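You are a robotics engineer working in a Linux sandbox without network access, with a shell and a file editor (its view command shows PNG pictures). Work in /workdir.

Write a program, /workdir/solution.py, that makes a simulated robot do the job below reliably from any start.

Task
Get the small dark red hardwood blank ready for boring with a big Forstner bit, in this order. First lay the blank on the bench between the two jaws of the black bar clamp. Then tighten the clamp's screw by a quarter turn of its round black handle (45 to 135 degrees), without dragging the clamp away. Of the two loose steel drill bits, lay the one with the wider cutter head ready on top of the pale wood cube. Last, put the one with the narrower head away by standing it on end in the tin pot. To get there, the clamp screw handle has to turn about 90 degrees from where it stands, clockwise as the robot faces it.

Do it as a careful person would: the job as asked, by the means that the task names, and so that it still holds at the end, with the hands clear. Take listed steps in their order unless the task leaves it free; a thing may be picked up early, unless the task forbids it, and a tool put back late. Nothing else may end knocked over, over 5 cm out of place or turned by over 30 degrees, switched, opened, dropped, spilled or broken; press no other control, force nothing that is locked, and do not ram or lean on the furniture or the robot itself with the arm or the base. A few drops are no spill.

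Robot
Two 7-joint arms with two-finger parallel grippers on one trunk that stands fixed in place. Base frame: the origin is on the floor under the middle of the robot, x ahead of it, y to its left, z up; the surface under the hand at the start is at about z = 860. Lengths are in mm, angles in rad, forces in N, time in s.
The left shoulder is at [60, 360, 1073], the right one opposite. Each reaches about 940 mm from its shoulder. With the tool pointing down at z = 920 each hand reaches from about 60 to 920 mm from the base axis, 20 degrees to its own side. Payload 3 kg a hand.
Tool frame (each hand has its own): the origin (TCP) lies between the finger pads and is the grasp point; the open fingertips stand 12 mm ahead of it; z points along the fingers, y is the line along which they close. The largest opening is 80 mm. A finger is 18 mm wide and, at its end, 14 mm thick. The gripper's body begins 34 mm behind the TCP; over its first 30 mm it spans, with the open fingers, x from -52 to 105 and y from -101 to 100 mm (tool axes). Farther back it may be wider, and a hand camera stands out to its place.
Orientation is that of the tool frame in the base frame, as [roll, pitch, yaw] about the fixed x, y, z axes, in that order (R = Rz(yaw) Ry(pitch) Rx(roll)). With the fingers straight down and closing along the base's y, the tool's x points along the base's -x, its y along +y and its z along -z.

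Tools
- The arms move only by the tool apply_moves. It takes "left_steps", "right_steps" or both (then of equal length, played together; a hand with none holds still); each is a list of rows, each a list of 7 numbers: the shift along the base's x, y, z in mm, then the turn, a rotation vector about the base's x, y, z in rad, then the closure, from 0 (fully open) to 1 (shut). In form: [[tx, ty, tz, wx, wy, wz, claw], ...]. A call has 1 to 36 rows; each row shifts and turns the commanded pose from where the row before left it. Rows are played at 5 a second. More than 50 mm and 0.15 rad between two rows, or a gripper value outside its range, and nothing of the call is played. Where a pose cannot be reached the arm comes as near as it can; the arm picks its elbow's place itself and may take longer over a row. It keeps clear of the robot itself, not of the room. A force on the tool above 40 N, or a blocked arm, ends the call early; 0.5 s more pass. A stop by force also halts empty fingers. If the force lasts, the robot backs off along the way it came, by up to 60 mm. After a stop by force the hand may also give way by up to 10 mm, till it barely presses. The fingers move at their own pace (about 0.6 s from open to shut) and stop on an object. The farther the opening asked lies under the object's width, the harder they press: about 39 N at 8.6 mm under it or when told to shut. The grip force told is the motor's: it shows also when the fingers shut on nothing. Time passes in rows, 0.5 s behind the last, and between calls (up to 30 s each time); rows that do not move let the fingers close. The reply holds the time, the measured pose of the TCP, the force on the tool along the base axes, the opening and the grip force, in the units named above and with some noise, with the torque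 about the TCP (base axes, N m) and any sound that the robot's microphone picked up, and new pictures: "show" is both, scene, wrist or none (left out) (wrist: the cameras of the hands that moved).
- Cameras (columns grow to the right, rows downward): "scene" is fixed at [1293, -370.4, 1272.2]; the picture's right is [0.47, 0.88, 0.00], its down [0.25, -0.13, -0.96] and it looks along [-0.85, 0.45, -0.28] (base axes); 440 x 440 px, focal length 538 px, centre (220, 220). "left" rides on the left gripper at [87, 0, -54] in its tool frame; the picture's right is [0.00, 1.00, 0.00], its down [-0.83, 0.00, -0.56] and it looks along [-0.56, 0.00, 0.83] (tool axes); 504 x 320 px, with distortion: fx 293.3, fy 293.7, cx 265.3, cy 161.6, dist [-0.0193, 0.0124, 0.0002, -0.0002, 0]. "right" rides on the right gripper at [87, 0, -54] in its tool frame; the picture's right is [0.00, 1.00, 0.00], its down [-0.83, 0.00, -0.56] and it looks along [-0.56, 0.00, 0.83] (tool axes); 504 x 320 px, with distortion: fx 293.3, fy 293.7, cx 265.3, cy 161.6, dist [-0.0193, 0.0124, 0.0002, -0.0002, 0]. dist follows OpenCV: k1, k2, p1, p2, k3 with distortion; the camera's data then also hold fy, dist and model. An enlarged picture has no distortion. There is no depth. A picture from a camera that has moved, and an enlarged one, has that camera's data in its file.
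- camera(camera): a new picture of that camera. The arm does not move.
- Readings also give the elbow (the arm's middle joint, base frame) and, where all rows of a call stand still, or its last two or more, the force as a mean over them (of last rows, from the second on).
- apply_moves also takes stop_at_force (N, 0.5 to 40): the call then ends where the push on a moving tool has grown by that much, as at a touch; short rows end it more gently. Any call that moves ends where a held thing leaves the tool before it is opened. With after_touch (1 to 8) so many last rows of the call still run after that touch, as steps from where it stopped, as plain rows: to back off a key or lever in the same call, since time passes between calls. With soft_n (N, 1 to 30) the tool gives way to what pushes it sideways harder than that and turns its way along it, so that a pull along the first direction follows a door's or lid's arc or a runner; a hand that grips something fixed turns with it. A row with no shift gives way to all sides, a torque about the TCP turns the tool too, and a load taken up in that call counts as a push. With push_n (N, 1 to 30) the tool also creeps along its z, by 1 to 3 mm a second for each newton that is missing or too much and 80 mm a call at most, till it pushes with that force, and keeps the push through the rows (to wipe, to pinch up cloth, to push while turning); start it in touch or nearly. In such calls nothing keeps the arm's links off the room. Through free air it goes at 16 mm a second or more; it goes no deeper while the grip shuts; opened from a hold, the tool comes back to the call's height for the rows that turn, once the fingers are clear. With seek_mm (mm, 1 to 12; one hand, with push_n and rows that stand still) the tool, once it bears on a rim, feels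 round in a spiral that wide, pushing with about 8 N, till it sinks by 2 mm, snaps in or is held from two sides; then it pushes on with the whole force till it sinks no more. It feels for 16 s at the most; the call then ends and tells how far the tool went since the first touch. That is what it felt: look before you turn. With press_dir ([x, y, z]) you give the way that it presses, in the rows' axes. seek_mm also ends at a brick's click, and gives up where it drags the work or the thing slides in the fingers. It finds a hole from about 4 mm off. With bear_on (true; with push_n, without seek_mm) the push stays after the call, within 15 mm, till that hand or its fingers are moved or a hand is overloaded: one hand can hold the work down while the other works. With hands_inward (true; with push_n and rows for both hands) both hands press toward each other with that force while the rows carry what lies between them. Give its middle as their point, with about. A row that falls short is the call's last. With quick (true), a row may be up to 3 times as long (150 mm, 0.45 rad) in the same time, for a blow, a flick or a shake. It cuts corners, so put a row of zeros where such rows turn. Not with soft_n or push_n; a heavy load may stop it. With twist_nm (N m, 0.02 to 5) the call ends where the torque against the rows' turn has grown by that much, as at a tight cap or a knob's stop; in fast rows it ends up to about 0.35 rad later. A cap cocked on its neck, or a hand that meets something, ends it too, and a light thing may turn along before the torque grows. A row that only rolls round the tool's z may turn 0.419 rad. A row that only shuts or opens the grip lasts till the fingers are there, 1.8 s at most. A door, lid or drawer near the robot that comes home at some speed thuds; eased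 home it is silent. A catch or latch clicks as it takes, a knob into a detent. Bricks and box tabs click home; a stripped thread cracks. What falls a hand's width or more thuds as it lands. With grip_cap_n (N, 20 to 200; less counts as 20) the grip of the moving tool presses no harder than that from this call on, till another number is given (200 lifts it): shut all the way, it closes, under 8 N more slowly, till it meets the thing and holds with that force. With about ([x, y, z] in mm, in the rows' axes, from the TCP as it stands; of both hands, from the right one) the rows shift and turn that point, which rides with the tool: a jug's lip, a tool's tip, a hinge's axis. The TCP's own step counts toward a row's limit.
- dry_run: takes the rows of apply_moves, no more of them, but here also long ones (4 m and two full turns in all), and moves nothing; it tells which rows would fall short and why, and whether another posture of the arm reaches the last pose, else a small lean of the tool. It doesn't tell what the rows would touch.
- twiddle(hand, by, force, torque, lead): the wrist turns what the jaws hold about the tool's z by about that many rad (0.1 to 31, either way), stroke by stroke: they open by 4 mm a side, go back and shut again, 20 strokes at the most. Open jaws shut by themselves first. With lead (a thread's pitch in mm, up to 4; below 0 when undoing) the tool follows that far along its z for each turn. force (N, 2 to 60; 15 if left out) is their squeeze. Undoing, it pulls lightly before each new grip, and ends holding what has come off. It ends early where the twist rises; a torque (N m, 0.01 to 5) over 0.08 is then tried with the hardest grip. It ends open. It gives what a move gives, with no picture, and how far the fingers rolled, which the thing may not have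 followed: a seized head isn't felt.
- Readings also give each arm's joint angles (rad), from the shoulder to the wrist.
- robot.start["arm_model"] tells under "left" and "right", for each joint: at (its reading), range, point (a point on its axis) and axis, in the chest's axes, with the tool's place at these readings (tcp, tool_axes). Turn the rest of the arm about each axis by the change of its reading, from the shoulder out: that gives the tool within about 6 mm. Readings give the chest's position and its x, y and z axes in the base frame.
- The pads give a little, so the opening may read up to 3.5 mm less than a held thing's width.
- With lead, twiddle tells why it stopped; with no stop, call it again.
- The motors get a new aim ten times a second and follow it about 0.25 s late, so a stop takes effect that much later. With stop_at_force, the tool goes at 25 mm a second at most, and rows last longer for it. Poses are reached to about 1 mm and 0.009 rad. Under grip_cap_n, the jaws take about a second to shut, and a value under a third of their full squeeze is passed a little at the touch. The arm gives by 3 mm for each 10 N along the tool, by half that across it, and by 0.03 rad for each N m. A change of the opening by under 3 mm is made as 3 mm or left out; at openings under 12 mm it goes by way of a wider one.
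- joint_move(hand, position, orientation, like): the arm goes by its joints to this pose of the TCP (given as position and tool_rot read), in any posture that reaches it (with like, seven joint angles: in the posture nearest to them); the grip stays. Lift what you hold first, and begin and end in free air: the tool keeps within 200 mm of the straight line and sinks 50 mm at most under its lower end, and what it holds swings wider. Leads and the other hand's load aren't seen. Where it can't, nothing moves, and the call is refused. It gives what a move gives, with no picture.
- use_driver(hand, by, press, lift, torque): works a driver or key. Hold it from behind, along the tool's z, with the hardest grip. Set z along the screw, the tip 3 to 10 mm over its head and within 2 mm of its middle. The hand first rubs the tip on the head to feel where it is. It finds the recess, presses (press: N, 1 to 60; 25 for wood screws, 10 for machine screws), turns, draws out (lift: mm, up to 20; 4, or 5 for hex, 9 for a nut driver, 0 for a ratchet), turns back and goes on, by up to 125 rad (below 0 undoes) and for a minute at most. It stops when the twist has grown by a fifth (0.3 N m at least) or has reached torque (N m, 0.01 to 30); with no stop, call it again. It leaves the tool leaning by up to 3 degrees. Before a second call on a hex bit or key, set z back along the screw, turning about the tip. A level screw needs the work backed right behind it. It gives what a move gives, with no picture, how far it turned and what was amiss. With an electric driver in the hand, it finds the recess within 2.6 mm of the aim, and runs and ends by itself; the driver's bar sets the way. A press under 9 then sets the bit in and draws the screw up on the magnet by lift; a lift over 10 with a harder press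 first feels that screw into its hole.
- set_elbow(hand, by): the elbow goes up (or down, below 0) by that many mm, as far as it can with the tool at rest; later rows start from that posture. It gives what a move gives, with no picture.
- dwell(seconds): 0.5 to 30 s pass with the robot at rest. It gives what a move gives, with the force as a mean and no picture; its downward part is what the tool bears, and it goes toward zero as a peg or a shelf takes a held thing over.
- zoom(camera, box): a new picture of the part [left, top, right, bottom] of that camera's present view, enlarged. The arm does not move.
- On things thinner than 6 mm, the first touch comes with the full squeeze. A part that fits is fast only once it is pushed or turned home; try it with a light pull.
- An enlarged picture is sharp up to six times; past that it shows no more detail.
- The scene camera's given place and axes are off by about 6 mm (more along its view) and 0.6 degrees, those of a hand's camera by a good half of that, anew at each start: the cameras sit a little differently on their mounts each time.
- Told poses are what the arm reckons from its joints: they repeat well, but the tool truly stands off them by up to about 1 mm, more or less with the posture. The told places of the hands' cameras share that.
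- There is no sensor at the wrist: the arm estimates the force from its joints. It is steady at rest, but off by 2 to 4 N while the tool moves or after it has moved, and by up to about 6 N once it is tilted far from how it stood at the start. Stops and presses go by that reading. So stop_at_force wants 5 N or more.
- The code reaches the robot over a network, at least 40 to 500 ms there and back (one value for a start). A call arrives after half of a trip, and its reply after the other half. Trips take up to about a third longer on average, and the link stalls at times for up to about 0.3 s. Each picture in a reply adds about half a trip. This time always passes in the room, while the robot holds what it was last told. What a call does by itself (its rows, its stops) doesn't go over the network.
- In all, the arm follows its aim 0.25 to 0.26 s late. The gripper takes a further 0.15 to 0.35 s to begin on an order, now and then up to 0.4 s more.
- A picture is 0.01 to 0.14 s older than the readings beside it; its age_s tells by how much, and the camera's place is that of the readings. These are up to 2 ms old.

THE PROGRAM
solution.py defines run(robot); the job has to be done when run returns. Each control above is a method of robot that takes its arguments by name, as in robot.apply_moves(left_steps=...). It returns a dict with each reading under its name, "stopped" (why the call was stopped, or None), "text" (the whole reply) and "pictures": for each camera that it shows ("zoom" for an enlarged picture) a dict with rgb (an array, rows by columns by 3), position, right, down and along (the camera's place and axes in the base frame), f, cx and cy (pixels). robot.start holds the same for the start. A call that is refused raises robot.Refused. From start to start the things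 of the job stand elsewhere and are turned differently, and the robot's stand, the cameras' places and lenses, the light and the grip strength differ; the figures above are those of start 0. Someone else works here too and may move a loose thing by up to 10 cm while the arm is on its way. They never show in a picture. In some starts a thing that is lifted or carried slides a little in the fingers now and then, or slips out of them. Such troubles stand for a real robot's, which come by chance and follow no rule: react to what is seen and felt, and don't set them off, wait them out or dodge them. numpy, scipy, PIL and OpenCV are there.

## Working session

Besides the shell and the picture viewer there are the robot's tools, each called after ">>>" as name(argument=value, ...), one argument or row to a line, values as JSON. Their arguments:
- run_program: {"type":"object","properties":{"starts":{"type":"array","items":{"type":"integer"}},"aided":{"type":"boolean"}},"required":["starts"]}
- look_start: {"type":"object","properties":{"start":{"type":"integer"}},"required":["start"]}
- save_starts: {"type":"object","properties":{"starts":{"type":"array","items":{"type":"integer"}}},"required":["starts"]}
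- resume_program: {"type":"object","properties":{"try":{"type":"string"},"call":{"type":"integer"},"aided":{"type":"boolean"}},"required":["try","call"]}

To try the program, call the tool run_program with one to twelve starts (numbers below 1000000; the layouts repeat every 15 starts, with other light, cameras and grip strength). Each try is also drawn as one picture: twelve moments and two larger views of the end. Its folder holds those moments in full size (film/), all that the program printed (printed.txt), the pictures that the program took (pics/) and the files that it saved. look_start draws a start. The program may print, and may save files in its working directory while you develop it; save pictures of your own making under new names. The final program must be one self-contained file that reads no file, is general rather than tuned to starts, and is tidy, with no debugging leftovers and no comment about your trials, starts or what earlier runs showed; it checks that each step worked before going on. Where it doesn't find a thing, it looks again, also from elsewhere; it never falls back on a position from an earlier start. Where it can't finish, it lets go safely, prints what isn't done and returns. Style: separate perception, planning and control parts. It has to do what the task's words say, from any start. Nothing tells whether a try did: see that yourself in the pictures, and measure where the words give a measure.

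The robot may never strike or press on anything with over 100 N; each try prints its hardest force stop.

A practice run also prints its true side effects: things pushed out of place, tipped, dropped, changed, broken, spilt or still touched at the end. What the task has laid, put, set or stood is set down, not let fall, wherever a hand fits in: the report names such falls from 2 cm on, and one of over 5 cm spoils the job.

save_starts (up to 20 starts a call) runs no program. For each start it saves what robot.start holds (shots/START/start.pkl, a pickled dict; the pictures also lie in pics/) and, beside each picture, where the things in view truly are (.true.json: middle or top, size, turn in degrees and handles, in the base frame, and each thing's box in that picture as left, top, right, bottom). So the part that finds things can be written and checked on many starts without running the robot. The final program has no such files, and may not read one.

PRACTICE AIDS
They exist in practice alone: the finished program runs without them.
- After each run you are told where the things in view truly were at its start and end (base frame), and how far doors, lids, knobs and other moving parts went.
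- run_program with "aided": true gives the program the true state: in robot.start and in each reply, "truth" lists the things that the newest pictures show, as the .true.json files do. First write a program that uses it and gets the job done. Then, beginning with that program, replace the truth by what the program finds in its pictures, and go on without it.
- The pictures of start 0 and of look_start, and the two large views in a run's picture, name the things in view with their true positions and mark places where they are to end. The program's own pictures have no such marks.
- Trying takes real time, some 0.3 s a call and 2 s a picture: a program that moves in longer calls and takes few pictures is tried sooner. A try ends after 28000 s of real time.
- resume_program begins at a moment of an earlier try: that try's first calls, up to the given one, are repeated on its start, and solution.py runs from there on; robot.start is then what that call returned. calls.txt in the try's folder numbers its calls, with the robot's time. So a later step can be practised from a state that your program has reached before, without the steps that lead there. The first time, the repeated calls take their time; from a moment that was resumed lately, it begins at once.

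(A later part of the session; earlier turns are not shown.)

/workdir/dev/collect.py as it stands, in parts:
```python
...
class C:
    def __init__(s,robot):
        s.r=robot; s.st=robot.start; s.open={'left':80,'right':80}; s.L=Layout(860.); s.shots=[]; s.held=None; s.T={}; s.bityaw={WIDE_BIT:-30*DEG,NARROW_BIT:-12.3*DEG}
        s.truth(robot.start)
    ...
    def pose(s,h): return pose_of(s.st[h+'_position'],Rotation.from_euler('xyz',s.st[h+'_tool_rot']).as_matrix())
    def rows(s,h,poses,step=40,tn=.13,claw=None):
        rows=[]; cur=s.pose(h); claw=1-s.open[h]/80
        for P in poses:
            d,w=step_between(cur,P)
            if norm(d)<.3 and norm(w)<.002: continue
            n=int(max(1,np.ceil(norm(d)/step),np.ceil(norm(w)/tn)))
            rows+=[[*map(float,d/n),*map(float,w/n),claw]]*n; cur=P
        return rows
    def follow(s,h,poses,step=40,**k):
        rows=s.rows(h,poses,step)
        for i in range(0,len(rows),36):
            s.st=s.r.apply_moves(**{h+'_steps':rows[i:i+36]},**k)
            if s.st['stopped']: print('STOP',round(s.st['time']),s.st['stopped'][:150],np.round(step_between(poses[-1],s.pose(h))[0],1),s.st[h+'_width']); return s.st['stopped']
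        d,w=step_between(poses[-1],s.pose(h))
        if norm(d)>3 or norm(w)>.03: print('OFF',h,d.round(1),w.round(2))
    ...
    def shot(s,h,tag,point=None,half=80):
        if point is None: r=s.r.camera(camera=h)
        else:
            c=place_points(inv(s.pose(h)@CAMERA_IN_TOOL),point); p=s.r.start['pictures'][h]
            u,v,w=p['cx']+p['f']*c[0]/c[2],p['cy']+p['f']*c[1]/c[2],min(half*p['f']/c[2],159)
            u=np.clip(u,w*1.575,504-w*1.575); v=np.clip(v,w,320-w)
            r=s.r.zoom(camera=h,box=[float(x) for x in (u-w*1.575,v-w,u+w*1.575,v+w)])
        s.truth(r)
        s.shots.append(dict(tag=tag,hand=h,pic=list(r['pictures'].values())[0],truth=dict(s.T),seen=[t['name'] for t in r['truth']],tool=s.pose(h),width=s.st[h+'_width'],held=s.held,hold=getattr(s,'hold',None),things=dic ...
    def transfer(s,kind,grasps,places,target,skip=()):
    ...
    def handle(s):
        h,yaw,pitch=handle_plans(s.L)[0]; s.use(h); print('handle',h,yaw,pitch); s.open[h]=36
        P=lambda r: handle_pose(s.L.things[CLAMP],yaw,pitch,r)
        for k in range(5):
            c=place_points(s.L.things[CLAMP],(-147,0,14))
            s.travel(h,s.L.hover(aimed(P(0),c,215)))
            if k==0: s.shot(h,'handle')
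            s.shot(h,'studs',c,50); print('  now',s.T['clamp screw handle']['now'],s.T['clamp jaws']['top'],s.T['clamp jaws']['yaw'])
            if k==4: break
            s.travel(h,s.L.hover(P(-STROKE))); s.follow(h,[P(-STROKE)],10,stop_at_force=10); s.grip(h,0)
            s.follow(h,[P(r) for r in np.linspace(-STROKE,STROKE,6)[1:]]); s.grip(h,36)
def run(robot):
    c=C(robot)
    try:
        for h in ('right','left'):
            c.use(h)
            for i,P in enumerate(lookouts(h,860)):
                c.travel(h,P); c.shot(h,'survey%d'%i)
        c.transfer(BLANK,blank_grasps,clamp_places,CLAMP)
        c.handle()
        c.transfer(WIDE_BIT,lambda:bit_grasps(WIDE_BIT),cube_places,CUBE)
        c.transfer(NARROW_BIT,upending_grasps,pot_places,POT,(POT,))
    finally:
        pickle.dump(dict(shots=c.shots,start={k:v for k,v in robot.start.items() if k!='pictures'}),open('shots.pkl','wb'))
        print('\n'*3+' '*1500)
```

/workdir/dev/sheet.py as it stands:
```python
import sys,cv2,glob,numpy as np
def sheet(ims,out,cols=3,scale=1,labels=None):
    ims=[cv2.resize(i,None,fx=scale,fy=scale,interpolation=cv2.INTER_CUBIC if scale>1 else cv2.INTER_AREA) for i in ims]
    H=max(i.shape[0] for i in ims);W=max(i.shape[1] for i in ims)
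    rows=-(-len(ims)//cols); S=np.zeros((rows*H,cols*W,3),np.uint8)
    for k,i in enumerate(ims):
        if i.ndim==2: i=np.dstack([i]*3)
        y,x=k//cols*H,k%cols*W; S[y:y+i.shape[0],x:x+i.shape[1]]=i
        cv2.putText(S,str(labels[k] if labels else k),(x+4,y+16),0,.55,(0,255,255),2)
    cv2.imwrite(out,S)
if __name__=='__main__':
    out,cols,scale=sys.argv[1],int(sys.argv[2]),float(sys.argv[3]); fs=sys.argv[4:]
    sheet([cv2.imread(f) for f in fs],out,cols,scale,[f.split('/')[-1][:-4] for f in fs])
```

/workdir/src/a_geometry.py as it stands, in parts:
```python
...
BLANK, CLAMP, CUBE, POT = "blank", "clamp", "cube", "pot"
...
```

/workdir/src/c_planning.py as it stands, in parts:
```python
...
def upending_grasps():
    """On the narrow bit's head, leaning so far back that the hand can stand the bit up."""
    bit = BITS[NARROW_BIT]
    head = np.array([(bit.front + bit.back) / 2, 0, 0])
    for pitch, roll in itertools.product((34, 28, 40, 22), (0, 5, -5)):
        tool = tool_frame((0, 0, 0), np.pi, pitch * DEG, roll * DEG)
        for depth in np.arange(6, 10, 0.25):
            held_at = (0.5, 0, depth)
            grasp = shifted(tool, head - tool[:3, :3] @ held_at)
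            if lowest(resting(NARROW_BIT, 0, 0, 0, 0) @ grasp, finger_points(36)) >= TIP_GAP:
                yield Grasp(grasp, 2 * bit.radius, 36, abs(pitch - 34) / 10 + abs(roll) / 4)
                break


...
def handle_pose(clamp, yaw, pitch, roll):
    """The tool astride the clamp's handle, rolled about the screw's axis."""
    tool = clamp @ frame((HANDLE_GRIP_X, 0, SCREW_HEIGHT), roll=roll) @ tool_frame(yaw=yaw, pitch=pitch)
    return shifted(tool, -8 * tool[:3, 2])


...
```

View /workdir/dev/s.png

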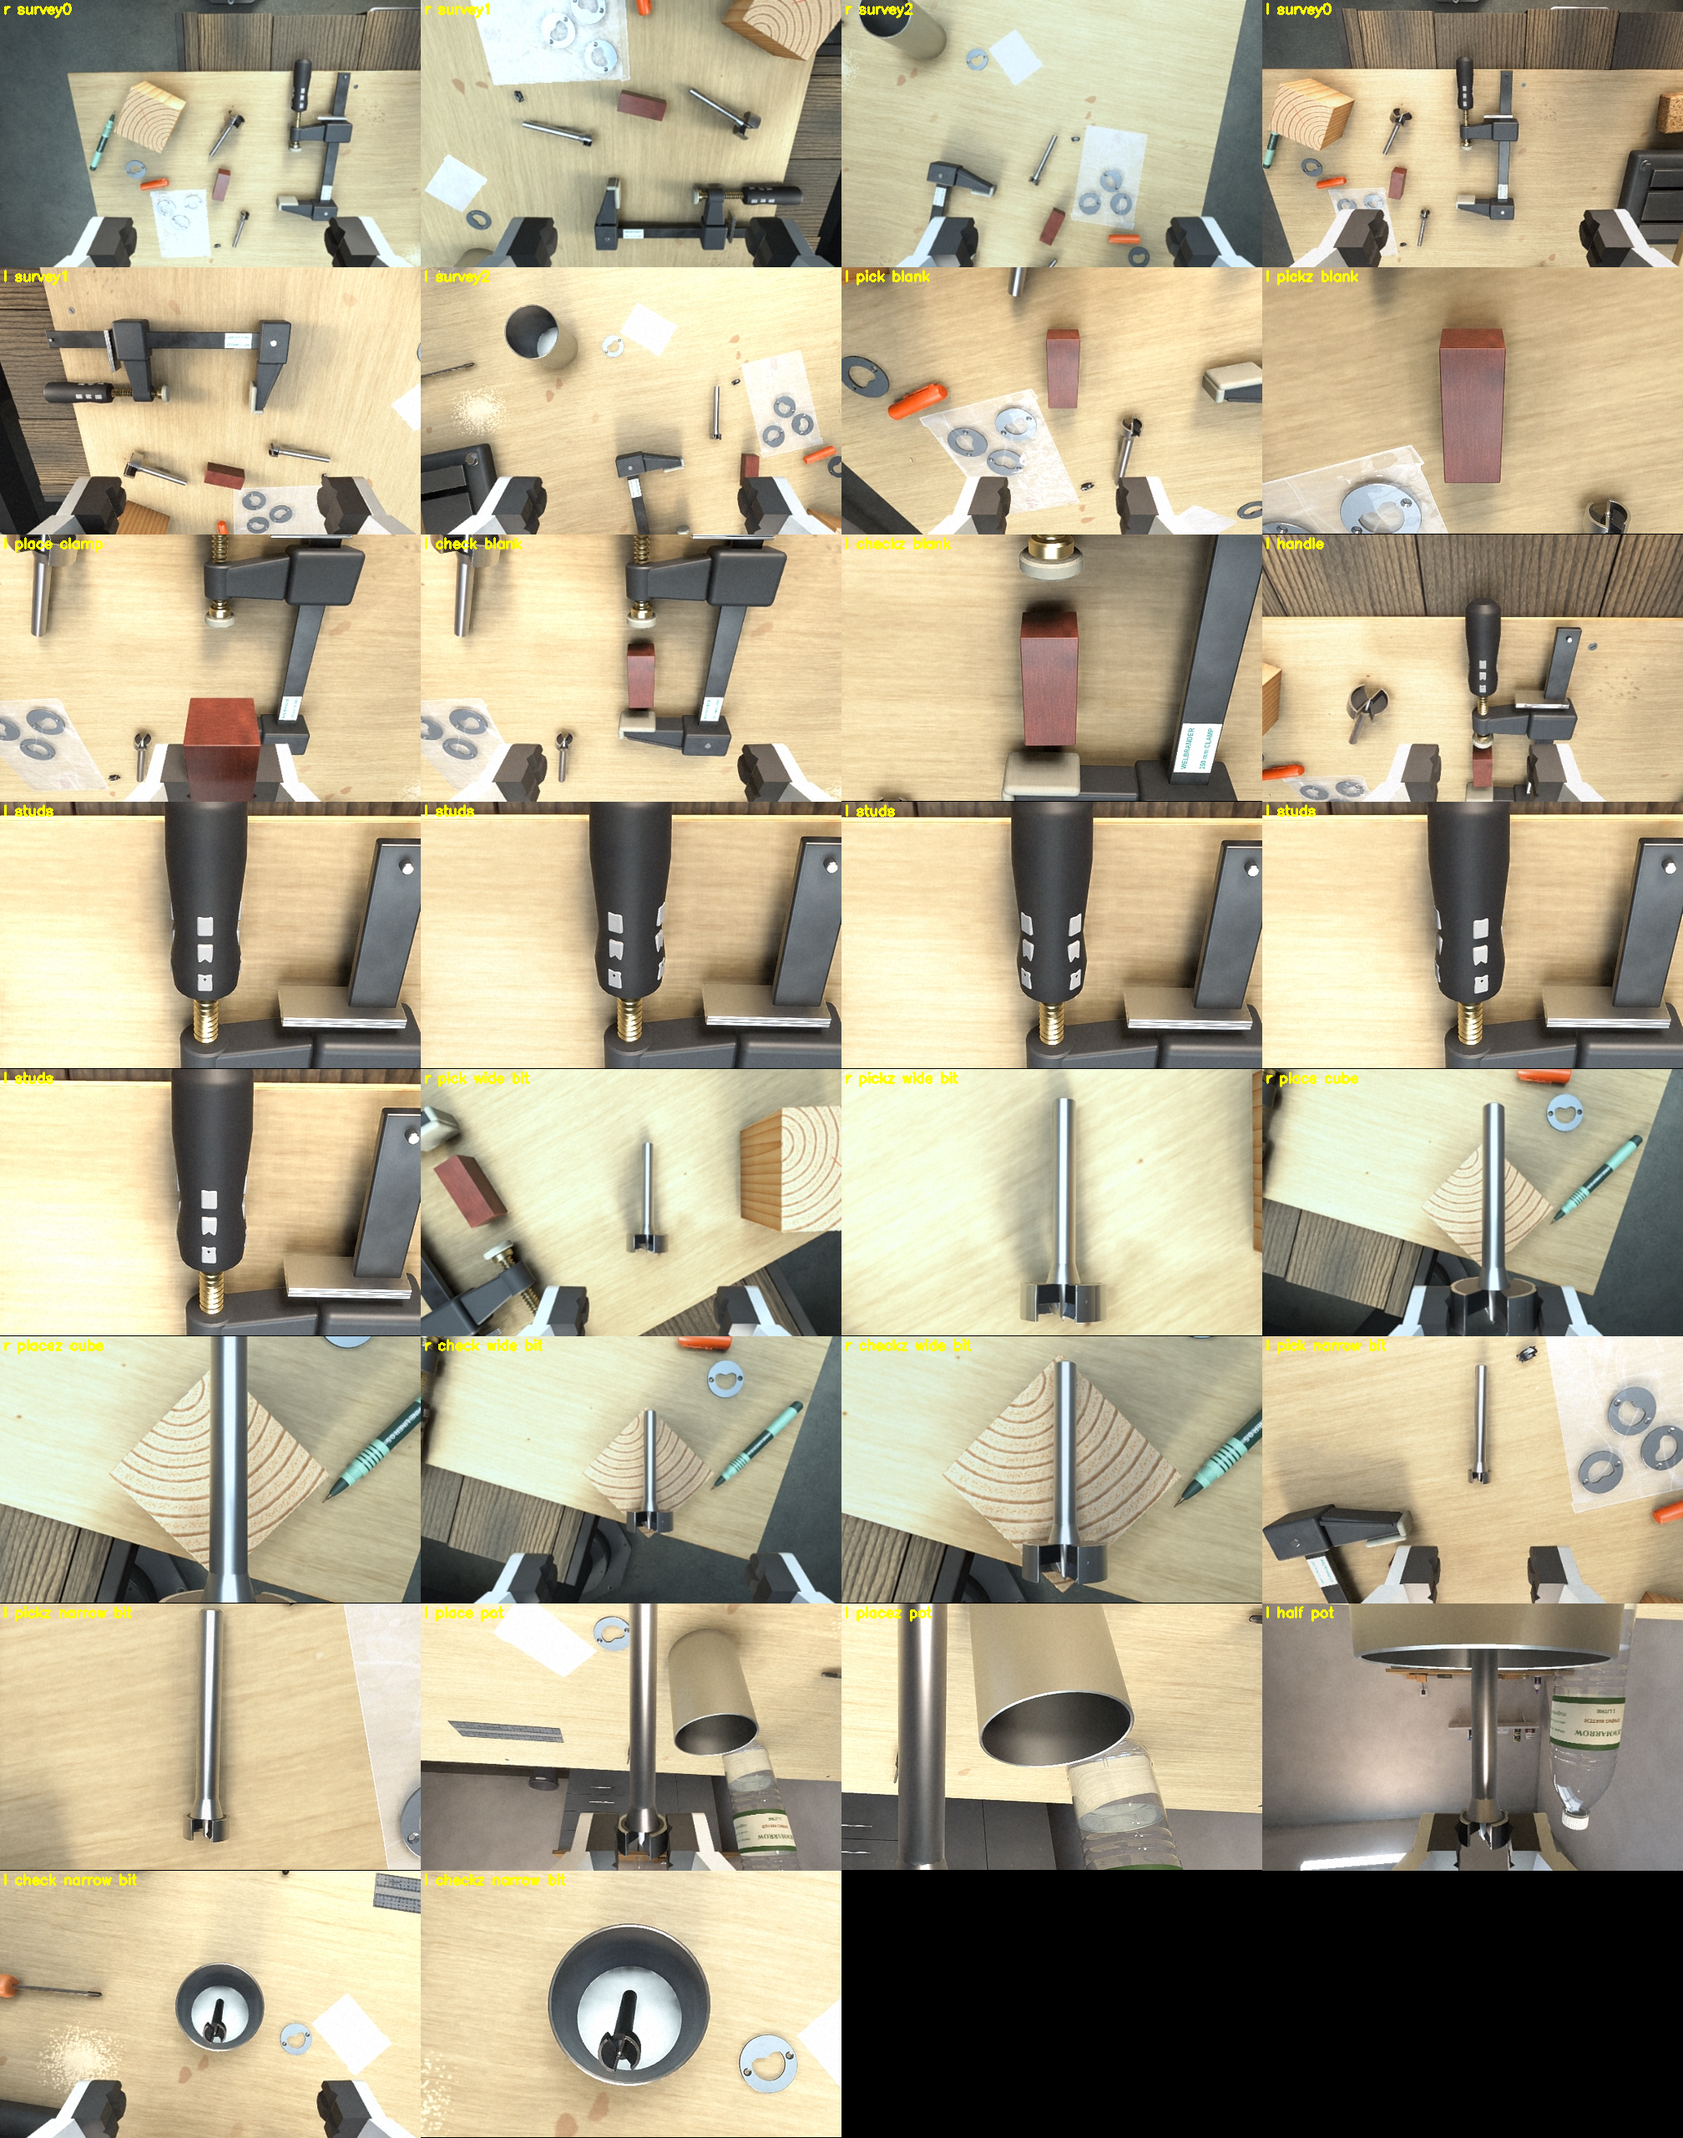

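```bash
cd /workdir; ls runs/008_start4 runs/008_start4/film; tail -22 runs/008_start4/calls.txt | cut -c1-260; python3 dev/sheet.py dev/s.png 3 1 $(ls runs/008_start4/film/* | tail -6)
```

```text
runs/008_start4:
calls.txt
film
film.png
pics
printed.txt
shots.pkl
solution.py

runs/008_start4/film:
00_0s.png
01_13s.png
02_33s.png
03_47s.png
04_63s.png
05_77s.png
06_96s.png
07_109s.png
08_124s.png
09_139s.png
10_172s.png
11_189s.png
75 142.6 s apply_moves
76 142.8 s camera
77 143.1 s zoom
78 150.6 s apply_moves
79 150.8 s dry_run
80 157.5 s apply_moves
81 157.7 s camera
82 157.9 s zoom
83 163.2 s apply_moves
84 164.8 s apply_moves
85 172.1 s apply_moves
86 172.3 s camera
87 172.5 s zoom
88 174.5 s apply_moves
89 176.6 s apply_moves
90 176.8 s camera
91 178.9 s apply_moves
92 180.4 s apply_moves
93 181.7 s apply_moves
94 188.6 s apply_moves
95 188.8 s camera
96 189.0 s zoom
```

View /workdir/dev/s.png

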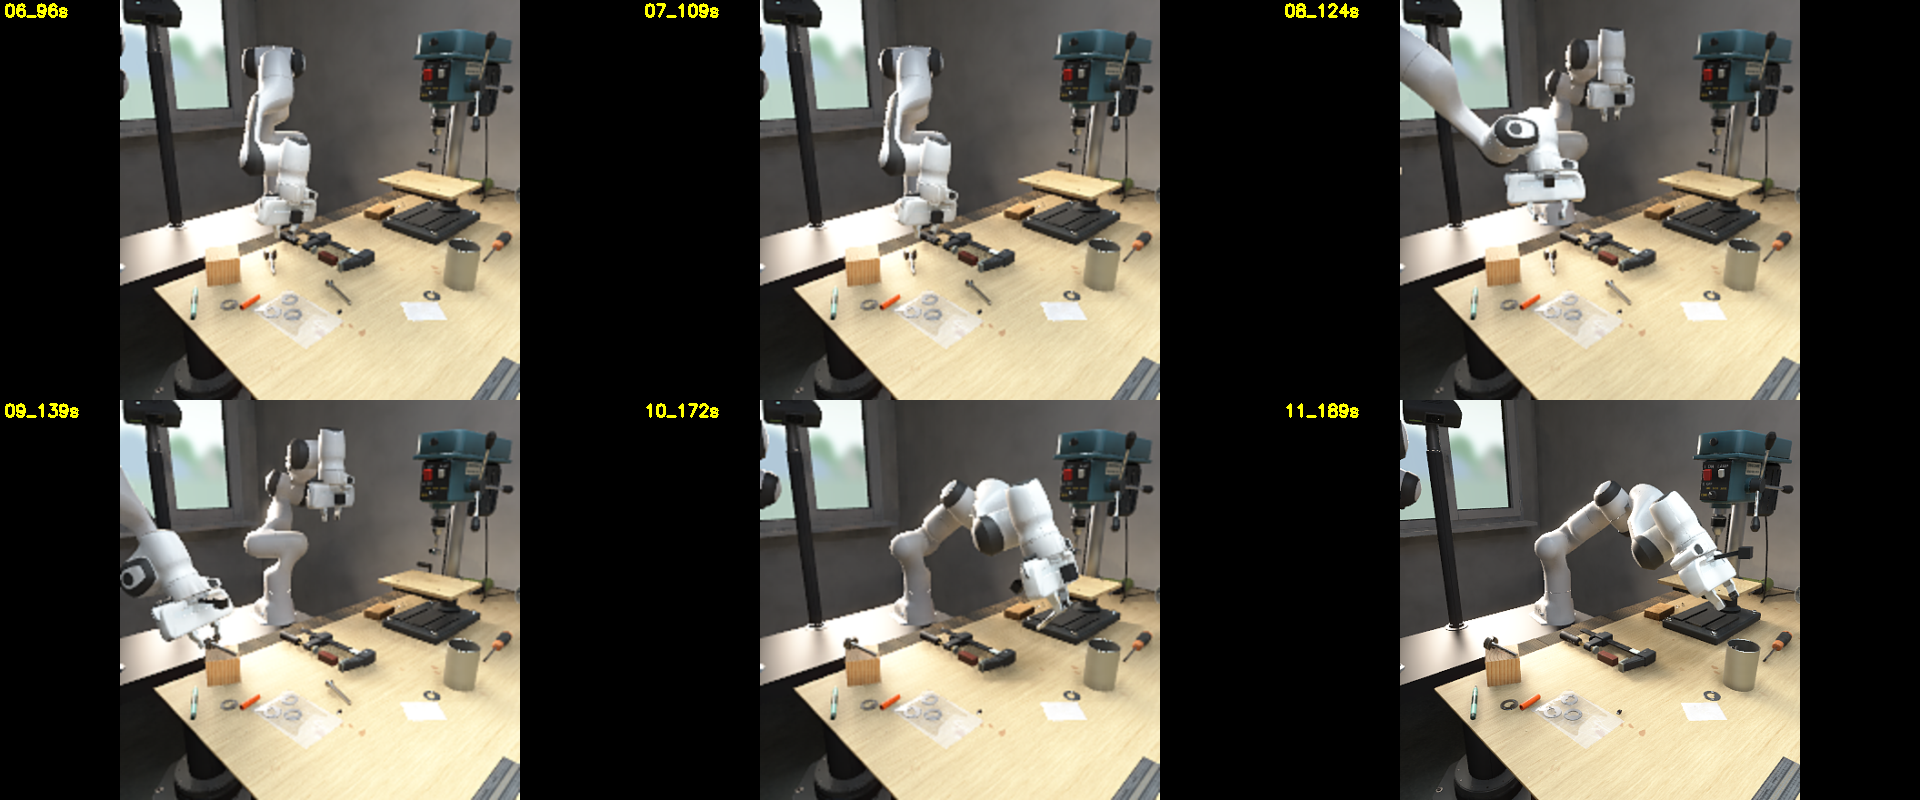

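```bash
cd /workdir; cp solution.py dev/collect_built.py; cat > solution.py <<'E'
import cv2,numpy as np
def run(robot):
    s=robot.start
    print(s['text'][:1500])
    r=robot.camera(camera='scene')
    r=robot.zoom(camera='scene',box=[180,120,440,380])
    r=robot.camera(camera='left')
    print(robot.dry_run(left_steps=[[0,0,-33,0,0,0,1]])['text'])
E
```

```text
(no output)
```

>>> resume_program(
  try="008_start4",
  call=91,
  aided=true,
)

```text
start 4: the program ran to its end; ended at 180 s after 4 calls; force stops 0; side effects: bit is still touched; press table is still touched; picture: runs/009_start4/film.png
truly, at the start (base frame, mm): red hardwood blank middle [655.0, -47.0, 870.0], turned -14.0 degrees; clamp jaws top [635.0, 86.0, 859.0], turned 180.0 degrees; clamp screw handle middle [477.0, 84.0, 874.0], turned to 0.0 degrees (shut 0.0, open 2880.0); 35 mm Forstner bit middle [558.0, -42.0, 872.0], turned -90.0 degrees; marked block top top [515.0, -156.0, 925.0], turned -118.0 degrees; 20 mm Forstner bit middle [763.0, -11.0, 868.0], turned -90.0 degrees; tin pot middle [927.0, 235.0, 910.0], turned 21.0 degrees; speed dial middle [697.0, 439.0, 1284.0], turned to -55.0 degrees (shut -55.0, open 55.0); drill press power switch middle [669.0, 446.0, 1338.0], turned to -14.0 degrees (shut -14.0, open 14.0); Forstner bit middle [690.0, 500.0, 1179.0], turned to 0.0 degrees (shut 0.0, open 360.0); drill quill middle [690.0, 500.0, 1274.0], slid to -0.0 (shut 0.0, open 60.0); drill press lamp switch middle [711.0, 446.0, 1342.0], turned to -14.0 degrees (shut -14.0, open 14.0); drill table middle [689.0, 507.0, 1000.0], slid to -0.0 (shut -4.0, open 60.0); marked wood block middle [515.0, -156.0, 893.0], turned -118.0 degrees; clamp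 release tab middle [523.0, 137.0, 875.0], turned to -0.0 degrees (shut 0.0, open 7.0); sanding block middle [515.0, 470.0, 875.0], turned -84.0 degrees
truly, at the end (base frame, mm): red hardwood blank middle [636.0, 83.0, 870.0], turned 0.0 degrees; clamp jaws top [636.0, 92.0, 859.0], turned -179.0 degrees; clamp screw handle middle [480.0, 88.0, 874.0], turned to 93.4 degrees (shut 0.0, open 2880.0); 35 mm Forstner bit middle [519.0, -156.0, 937.0], turned -43.0 degrees; marked block top top [515.0, -156.0, 925.0], turned -118.0 degrees; 20 mm Forstner bit middle [939.0, 236.0, 954.0], turned 172.0 degrees; tin pot middle [927.0, 235.0, 910.0], turned 21.0 degrees; opener plate middle [910.0, 140.0, 861.0], turned -60.0 degrees; milky empty bag middle [929.0, 77.0, 862.0]; water bottle middle [1115.0, 380.0, 1000.0], turned -90.0 degrees; bottle cap middle [1115.0, 380.0, 1135.0], turned -90.0 degrees; cross screwdriver middle [920.0, 480.0, 875.0], turned -86.0 degrees; bar clamp middle [588.0, 122.0, 875.0], turned -179.0 degrees; black tape wad middle [808.0, -57.0, 863.0], turned -76.0 degrees; steel marking rule middle [1115.0, -20.0, 860.0], turned -90.0 degrees; drill table middle [689.0, 507.0, 1000.0], slid to -0.0 (shut -4.0, open 60.0)
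truly, parts that move: clamp screw handle turns from 0 (shut) to 2880 (open) degrees: 0 at the start, 0 to 93.4 on the way, 93.4 at the end; speed dial turns from -55 (shut) to 55 (open) degrees: -55 at the start, -55 to -55 on the way, -55 at the end; drill press power switch turns from -14 (shut) to 14 (open) degrees: -14 at the start, -14 to -14 on the way, -14 at the end; Forstner bit turns from 0 (shut) to 360 (open) degrees: 0 at the start, 0 to 0 on the way, 0 at the end; drill quill slides from 0 (shut) to 60 (open) mm: -0 at the start, -0 to -0 on the way, -0 at the end; drill press lamp switch turns from -14 (shut) to 14 (open) degrees: -14 at the start, -14 to -14 on the way, -14 at the end; drill table slides from -4 (shut) to 60 (open) mm: -0 at the start, -0 to -0 on the way, -0 at the end; clamp release tab turns from 0 (shut) to 7 (open) degrees: -0 at the start, -0 to -0 on the way, -0 at the end
time: 178.9
left_position: [926.5, 234.6, 999.1]
left_tool_rot: [3.14, 1.19, -3.012]
left_ft_force: [-3.8, 1.2, -1.8]
left_ft_torque: [-0.18, -0.36, -0.52]
left_width: 18.5
left_grip_force: 43.9
left_joint angles: [2.67, -1.176, -2.107, 1.227, -2.346, 0.641, 1.599]
left_elbow: [367.1, 436.0, 1156.1]
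right_position: [339.3, -390.9, 1200.1]
right_tool_rot: [-3.14, -0.003, -3.138]
right_ft_force: [0.9, -1.3, 1.0]
right_ft_torque: [0.1, 0.12, 0.0]
right_width: 79.9
right_grip_force: 0.1
right_joint angles: [-0.691, -0.972, 0.361, 2.475, 0.293, 1.607, -0.473]
right_elbow: [-89.1, -199.0, 1314.9]
left joints allow a turn about the tool's z of: [5.411, -0.873]
the left forearm leant on something, up to 22 N
chest position: [-0.1, -0.0, 1073.2]
chest axes: [[1.0, 0.0, 0.0001], [0.0, 1.0, 0.0001], [-0.0001, -0.0001, 1.0]]
stops so far: 1
stopped in row 7 (left hand): the arm was blocked; the commanded pose is now the measured one
every row is in reach
```

```bash
cd /workdir; ls runs/009_start4/pics; python3 dev/sheet.py dev/s.png 3 1.3 $(ls runs/009_start4/pics/*.png | tail -3); python3 - <<'E'
import pickle
s=pickle.load(open('/workdir/shots/0/start.pkl','rb'))
import pprint; pprint.pprint(s['arm_model']['left'],width=170,compact=True); print([k for k in s])
E
```

```text
116_scene.json
116_scene.png
117_zoom.json
117_zoom.png
118_left.json
118_left.png
{'at': [0.0637, -0.39026, 0.10873, 2.12058, 0.04154, 1.40953, 0.15813],
 'axis': [[0.0, 0.0, -1.0], [0.0637, 0.998, 0.0], [0.3796, -0.0242, -0.9248], [0.1635, 0.9857, 0.0413], [-0.9747, 0.1549, 0.1608], [0.157, 0.9876, 0.0003],
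          [0.0002, -0.0004, 1.0]],
 'point': [[60.0, 360.0, 0.0], [60.0, 360.0, 0.0], [-60.0, 367.7, 292.2], [15.2, 353.9, 323.4], [402.0, 288.9, 343.0], [402.0, 288.9, 343.0], [488.9, 275.1, 236.0]],
 'range': [[-2.86234, 2.86234], [-1.72788, 1.72788], [-2.86234, 2.86234], [0.10472, 3.03687], [-2.86234, 2.86234], [-0.57596, 3.12414], [-3.64774, 2.07694]],
 'slides': [False, False, False, False, False, False, False],
 'tcp': [488.9, 275.2, 136.0],
 'tool_axes': [[-1.0, -0.0005, 0.0002], [-0.0005, 1.0, 0.0004], [-0.0002, 0.0004, -1.0]]}
['stopped', 'text', 'time', 'left_position', 'left_tool_rot', 'left_ft_force', 'left_ft_torque', 'left_width', 'left_grip_force', 'left_joint angles', 'left_elbow', 'right_position', 'right_tool_rot', 'right_ft_force', 'right_ft_torque', 'right_width', 'right_grip_force', 'right_joint angles', 'right_elbow', 'chest position', 'chest axes', 'pictures', 'arm_model']
```

View /workdir/dev/s.png

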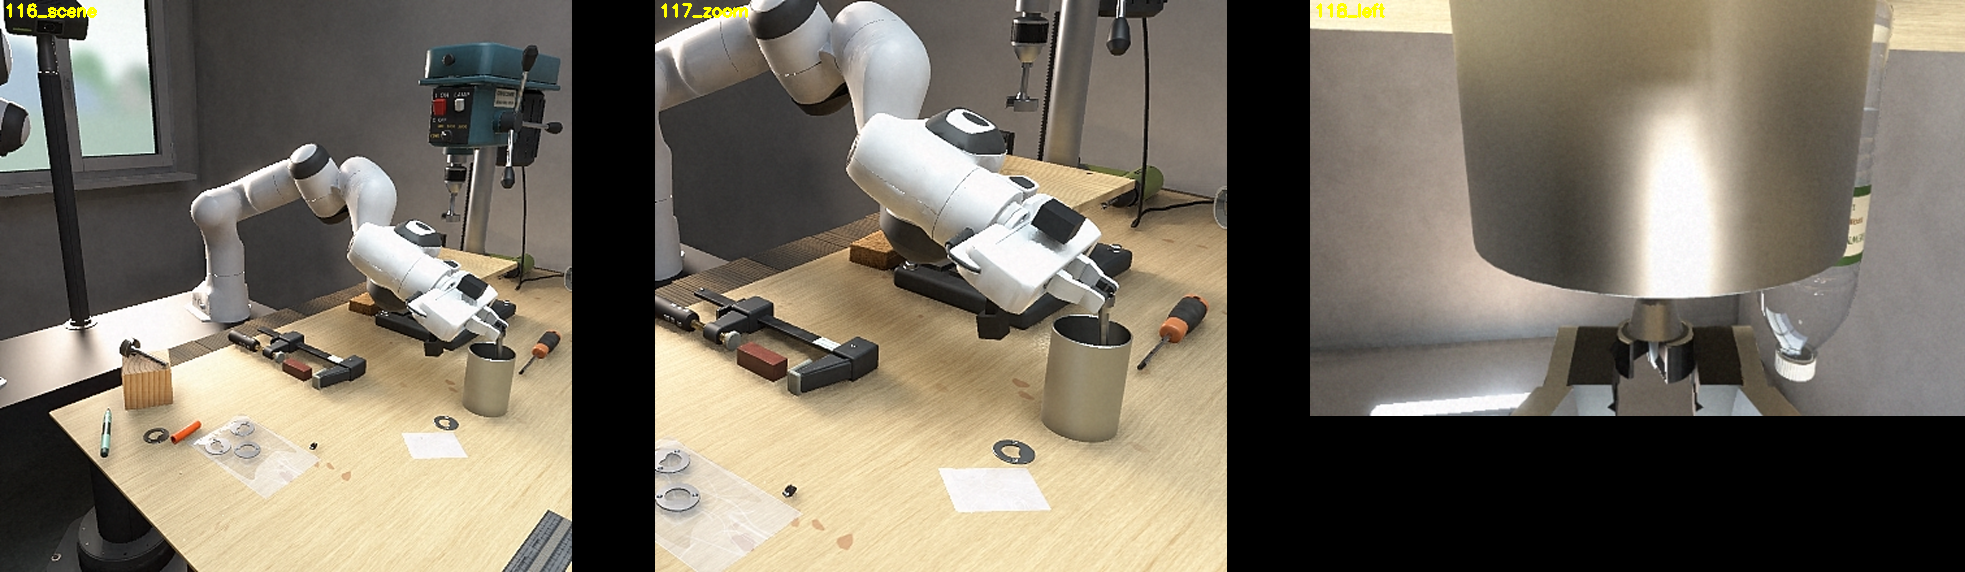

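```bash
cd /workdir; cat > dev/lay.py <<'E'
import json,glob
def layout(i):
    T={}
    for f in glob.glob(f'/workdir/shots/{i}/**/*.true.json',recursive=True):
        d=json.load(open(f))
        for t in (d if isinstance(d,list) else d.get('things',d.get('truth'))): T[t['name']]=t
    return T
if __name__=='__main__':
    names=set()
    for i in range(15):
        T=layout(i); names|=set(T)
        g=lambda n: (T[n].get('centre',T[n].get('top'))[:2] if n in T else None)
        print(i,'pot',g('tin pot'),'nb',g('20 mm Forstner bit'),'press',g('drill table'),T.get('drill table',{}).get('yaw'),'clamp',g('clamp jaws'),'bottle',g('water bottle'),'sand',g('sanding block'))
    print(names)
    T=layout(4)
    for n in T:
        if 'drill' in n or 'press' in n or 'bottle' in n or 'screwdr' in n: print({k:v for k,v in T[n].items() if k not in('box',)})
E
python3 dev/lay.py; cat dev/plantest.py
```

```text
0 pot [897.0, -14.0] nb [713.0, 89.0] press None None clamp [585.0, 186.0] bottle None sand None
1 pot [848.0, 280.0] nb [763.0, 39.0] press [689.0, 557.0] None clamp [635.0, 136.0] bottle None sand None
2 pot [748.0, 350.0] nb [763.0, 89.0] press [689.0, 607.0] None clamp [635.0, 186.0] bottle None sand [515.0, 570.0]
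3 pot [848.0, 79.0] nb [813.0, -11.0] press [739.0, 507.0] None clamp [685.0, 86.0] bottle None sand None
4 pot [927.0, 235.0] nb [763.0, -11.0] press [689.0, 507.0] None clamp [635.0, 86.0] bottle None sand [515.0, 470.0]
5 pot [884.0, 22.0] nb [713.0, 89.0] press [639.0, 607.0] None clamp [596.0, 277.0] bottle None sand None
6 pot [746.0, 342.0] nb [713.0, 89.0] press None None clamp [585.0, 186.0] bottle None sand None
7 pot [958.0, -123.0] nb [763.0, 39.0] press None None clamp [635.0, 136.0] bottle None sand None
8 pot [827.0, 186.0] nb [763.0, -11.0] press [689.0, 507.0] None clamp [636.0, 152.0] bottle None sand None
9 pot [846.0, 263.0] nb [813.0, 39.0] press None None clamp [685.0, 136.0] bottle None sand None
10 pot [732.0, 279.0] nb [713.0, 39.0] press None None clamp [585.0, 136.0] bottle None sand None
11 pot [801.0, 244.0] nb [713.0, -11.0] press [639.0, 507.0] None clamp [585.0, 86.0] bottle None sand None
12 pot [805.0, 172.0] nb [763.0, -11.0] press [689.0, 507.0] None clamp [619.0, 155.0] bottle None sand None
13 pot [868.0, 126.0] nb [813.0, -11.0] press [739.0, 507.0] None clamp [685.0, 86.0] bottle None sand None
14 pot [855.0, 219.0] nb [813.0, 89.0] press None None clamp [685.0, 186.0] bottle None sand None
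{'20 mm Forstner bit', 'drill press power switch', 'opener plate', 'drill press lamp switch', 'sliding jaw', 'tin pot', 'bar clamp', 'clamp jaws', 'orange marker cap', '35 mm Forstner bit', 'drill table', 'sanding block', 'red hardwood blank', 'swivel pad', 'speed dial', 'drill quill', 'marked block top', 'marked wood block', 'clamp screw handle', 'clamp release tab', 'green marker', 'Forstner bit'}
{'name': 'drill press power switch', 'centre': [669.0, 446.0, 1338.0], 'handles': [[669.0, 440.0, 1336.0]], 'moves': 'turns', 'axis': [-1.0, 0.0, 0.0], 'pivot': [669.0, 451.0, 1339.0], 'now': -14.0, 'shut_open': [-14.0, 14.0]}
{'name': 'drill quill', 'centre': [690.0, 500.0, 1274.0], 'moves': 'slides', 'axis': [0.0, 0.0, -1.0], 'now': -0.0, 'shut_open': [0.0, 60.0]}
{'name': 'drill press lamp switch', 'centre': [711.0, 446.0, 1342.0], 'handles': [[711.0, 440.0, 1340.0]], 'moves': 'turns', 'axis': [-1.0, 0.0, 0.0], 'pivot': [711.0, 451.0, 1343.0], 'now': -14.0, 'shut_open': [-14.0, 14.0]}
{'name': 'drill table', 'centre': [689.0, 507.0, 1000.0], 'moves': 'slides', 'axis': [0.0, 0.0, 1.0], 'now': -0.0, 'shut_open': [-4.0, 60.0]}
import json,time,sys
exec(open('src/a_geometry.py').read()+open('src/c_planning.py').read()+open('dev/collect.py').read())
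for s in range(15):
    class R: start={'truth':sum([json.load(open(f'shots/{s}/pics/000_{c}.true.json'))['things'] for c in ['scene','left','right']],[])}
    c=C(R); L=c.L; out=[]
    for kind,g,pl,skip in [(BLANK,blank_grasps(),clamp_places,()),(WIDE_BIT,bit_grasps(WIDE_BIT),cube_places,()),(NARROW_BIT,upending_grasps(),pot_places,(POT,))]:
        t=time.time(); P=transfer_plans(L,kind,g,pl,skip); t=time.time()-t
        if not P: out.append(kind+' NONE'); continue
        p=P[0]; pick=L.things[kind]@p.grasp.pose
        out.append('%s c%.1f g%.0f/%.0f %s %s w%d %.1fs'%(p.hand[0],p.cost,L.hand_gap(pick,p.grasp.opening,between=kind),L.hand_gap(p.place,p.grasp.width+9,(kind,*skip)),p.grasp.pose[:3,3].round().astype(int),p.grasp.pose[:2,2].round(1),p.grasp.width,t))
        if kind==BLANK: out.append(str([(a[0],round(b),round(c_,1)) for a,b,c_ in handle_plans(L)[:1]]))
        L.things[kind]=p.place@inv(p.grasp.pose)
    print(s,' | '.join(out))
```

```bash
cd /workdir; python3 - <<'E'
import re
s=open('dev/collect.py').read()
s=s.replace("s.st=s.r.apply_moves(**{h+'_steps':rows[i:i+36]},**k)\n","s.st=s.r.apply_moves(**{h+'_steps':rows[i:i+36]},**k); s.log.append((h,len(s.shots),rows[i:i+36],dict(s.st)))\n")
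s=s.replace("s.shots=[];","s.shots=[]; s.log=[];")
s=s.replace("shots=c.shots,","shots=c.shots,log=c.log,")
s=s.replace("P=lambda r: handle_pose(s.L.things[CLAMP],yaw,pitch,r)","K=s.L.things[CLAMP].copy(); P=lambda r: handle_pose(K,yaw,pitch,r)")
s=s.replace("if k==0: s.shot(h,'handle')","if k==0: s.shot(h,'handle'); K=s.L.things[CLAMP].copy()")
s=s.replace("        print('\\n'*3+' '*1500)\n","")
s=s.replace("tool=s.pose(h),","tool=s.pose(h),q=s.st[h+'_joint angles'],")
s=s.replace("s.st['stopped'][:150]","s.st['stopped'][25:75]")
open('dev/collect.py','w').write(s)
p=open('src/c_planning.py').read()
p=p.replace("abs(pitch - 34) / 10 + abs(roll) / 4","abs(pitch - 34) / 3 + abs(roll) / 4")
open('src/c_planning.py','w').write(p)
E
python3 dev/plantest.py | cut -d'|' -f4; cat src/a_geometry.py src/c_planning.py dev/collect.py > solution.py
```

```text
 r c2.5 g10/40 [-44   0   6] [ 0.6 -0. ] w20 0.9s
 l c1.8 g10/40 [-44   0   6] [ 0.6 -0. ] w20 0.9s
 l c1.7 g10/40 [-44   0   6] [ 0.6 -0. ] w20 0.9s
 l c1.8 g10/19 [-44   0   6] [ 0.6 -0. ] w20 1.0s
 l c1.8 g10/40 [-44   0   6] [ 0.6 -0. ] w20 0.6s
 l c-0.2 g25/40 [-44   0   6] [ 0.6 -0. ] w20 0.9s
 l c1.7 g10/40 [-44   0   6] [ 0.6 -0. ] w20 0.9s
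 r c4.2 g10/40 [-44   0   6] [ 0.6 -0. ] w20 0.6s
 l c-0.2 g18/19 [-44   0   6] [ 0.6 -0. ] w20 0.9s
 l c1.8 g10/31 [-44   0   6] [ 0.6 -0. ] w20 0.8s
 l c1.7 g10/40 [-44   0   6] [ 0.6 -0. ] w20 1.3s
 l c1.7 g10/40 [-44   0   6] [ 0.6 -0. ] w20 0.9s
 l c-0.2 g18/19 [-44   0   6] [ 0.6 -0. ] w20 1.0s
 l c1.8 g10/19 [-44   0   6] [ 0.6 -0. ] w20 0.7s
 l c1.8 g10/19 [-44   0   6] [ 0.6 -0. ] w20 0.7s
```

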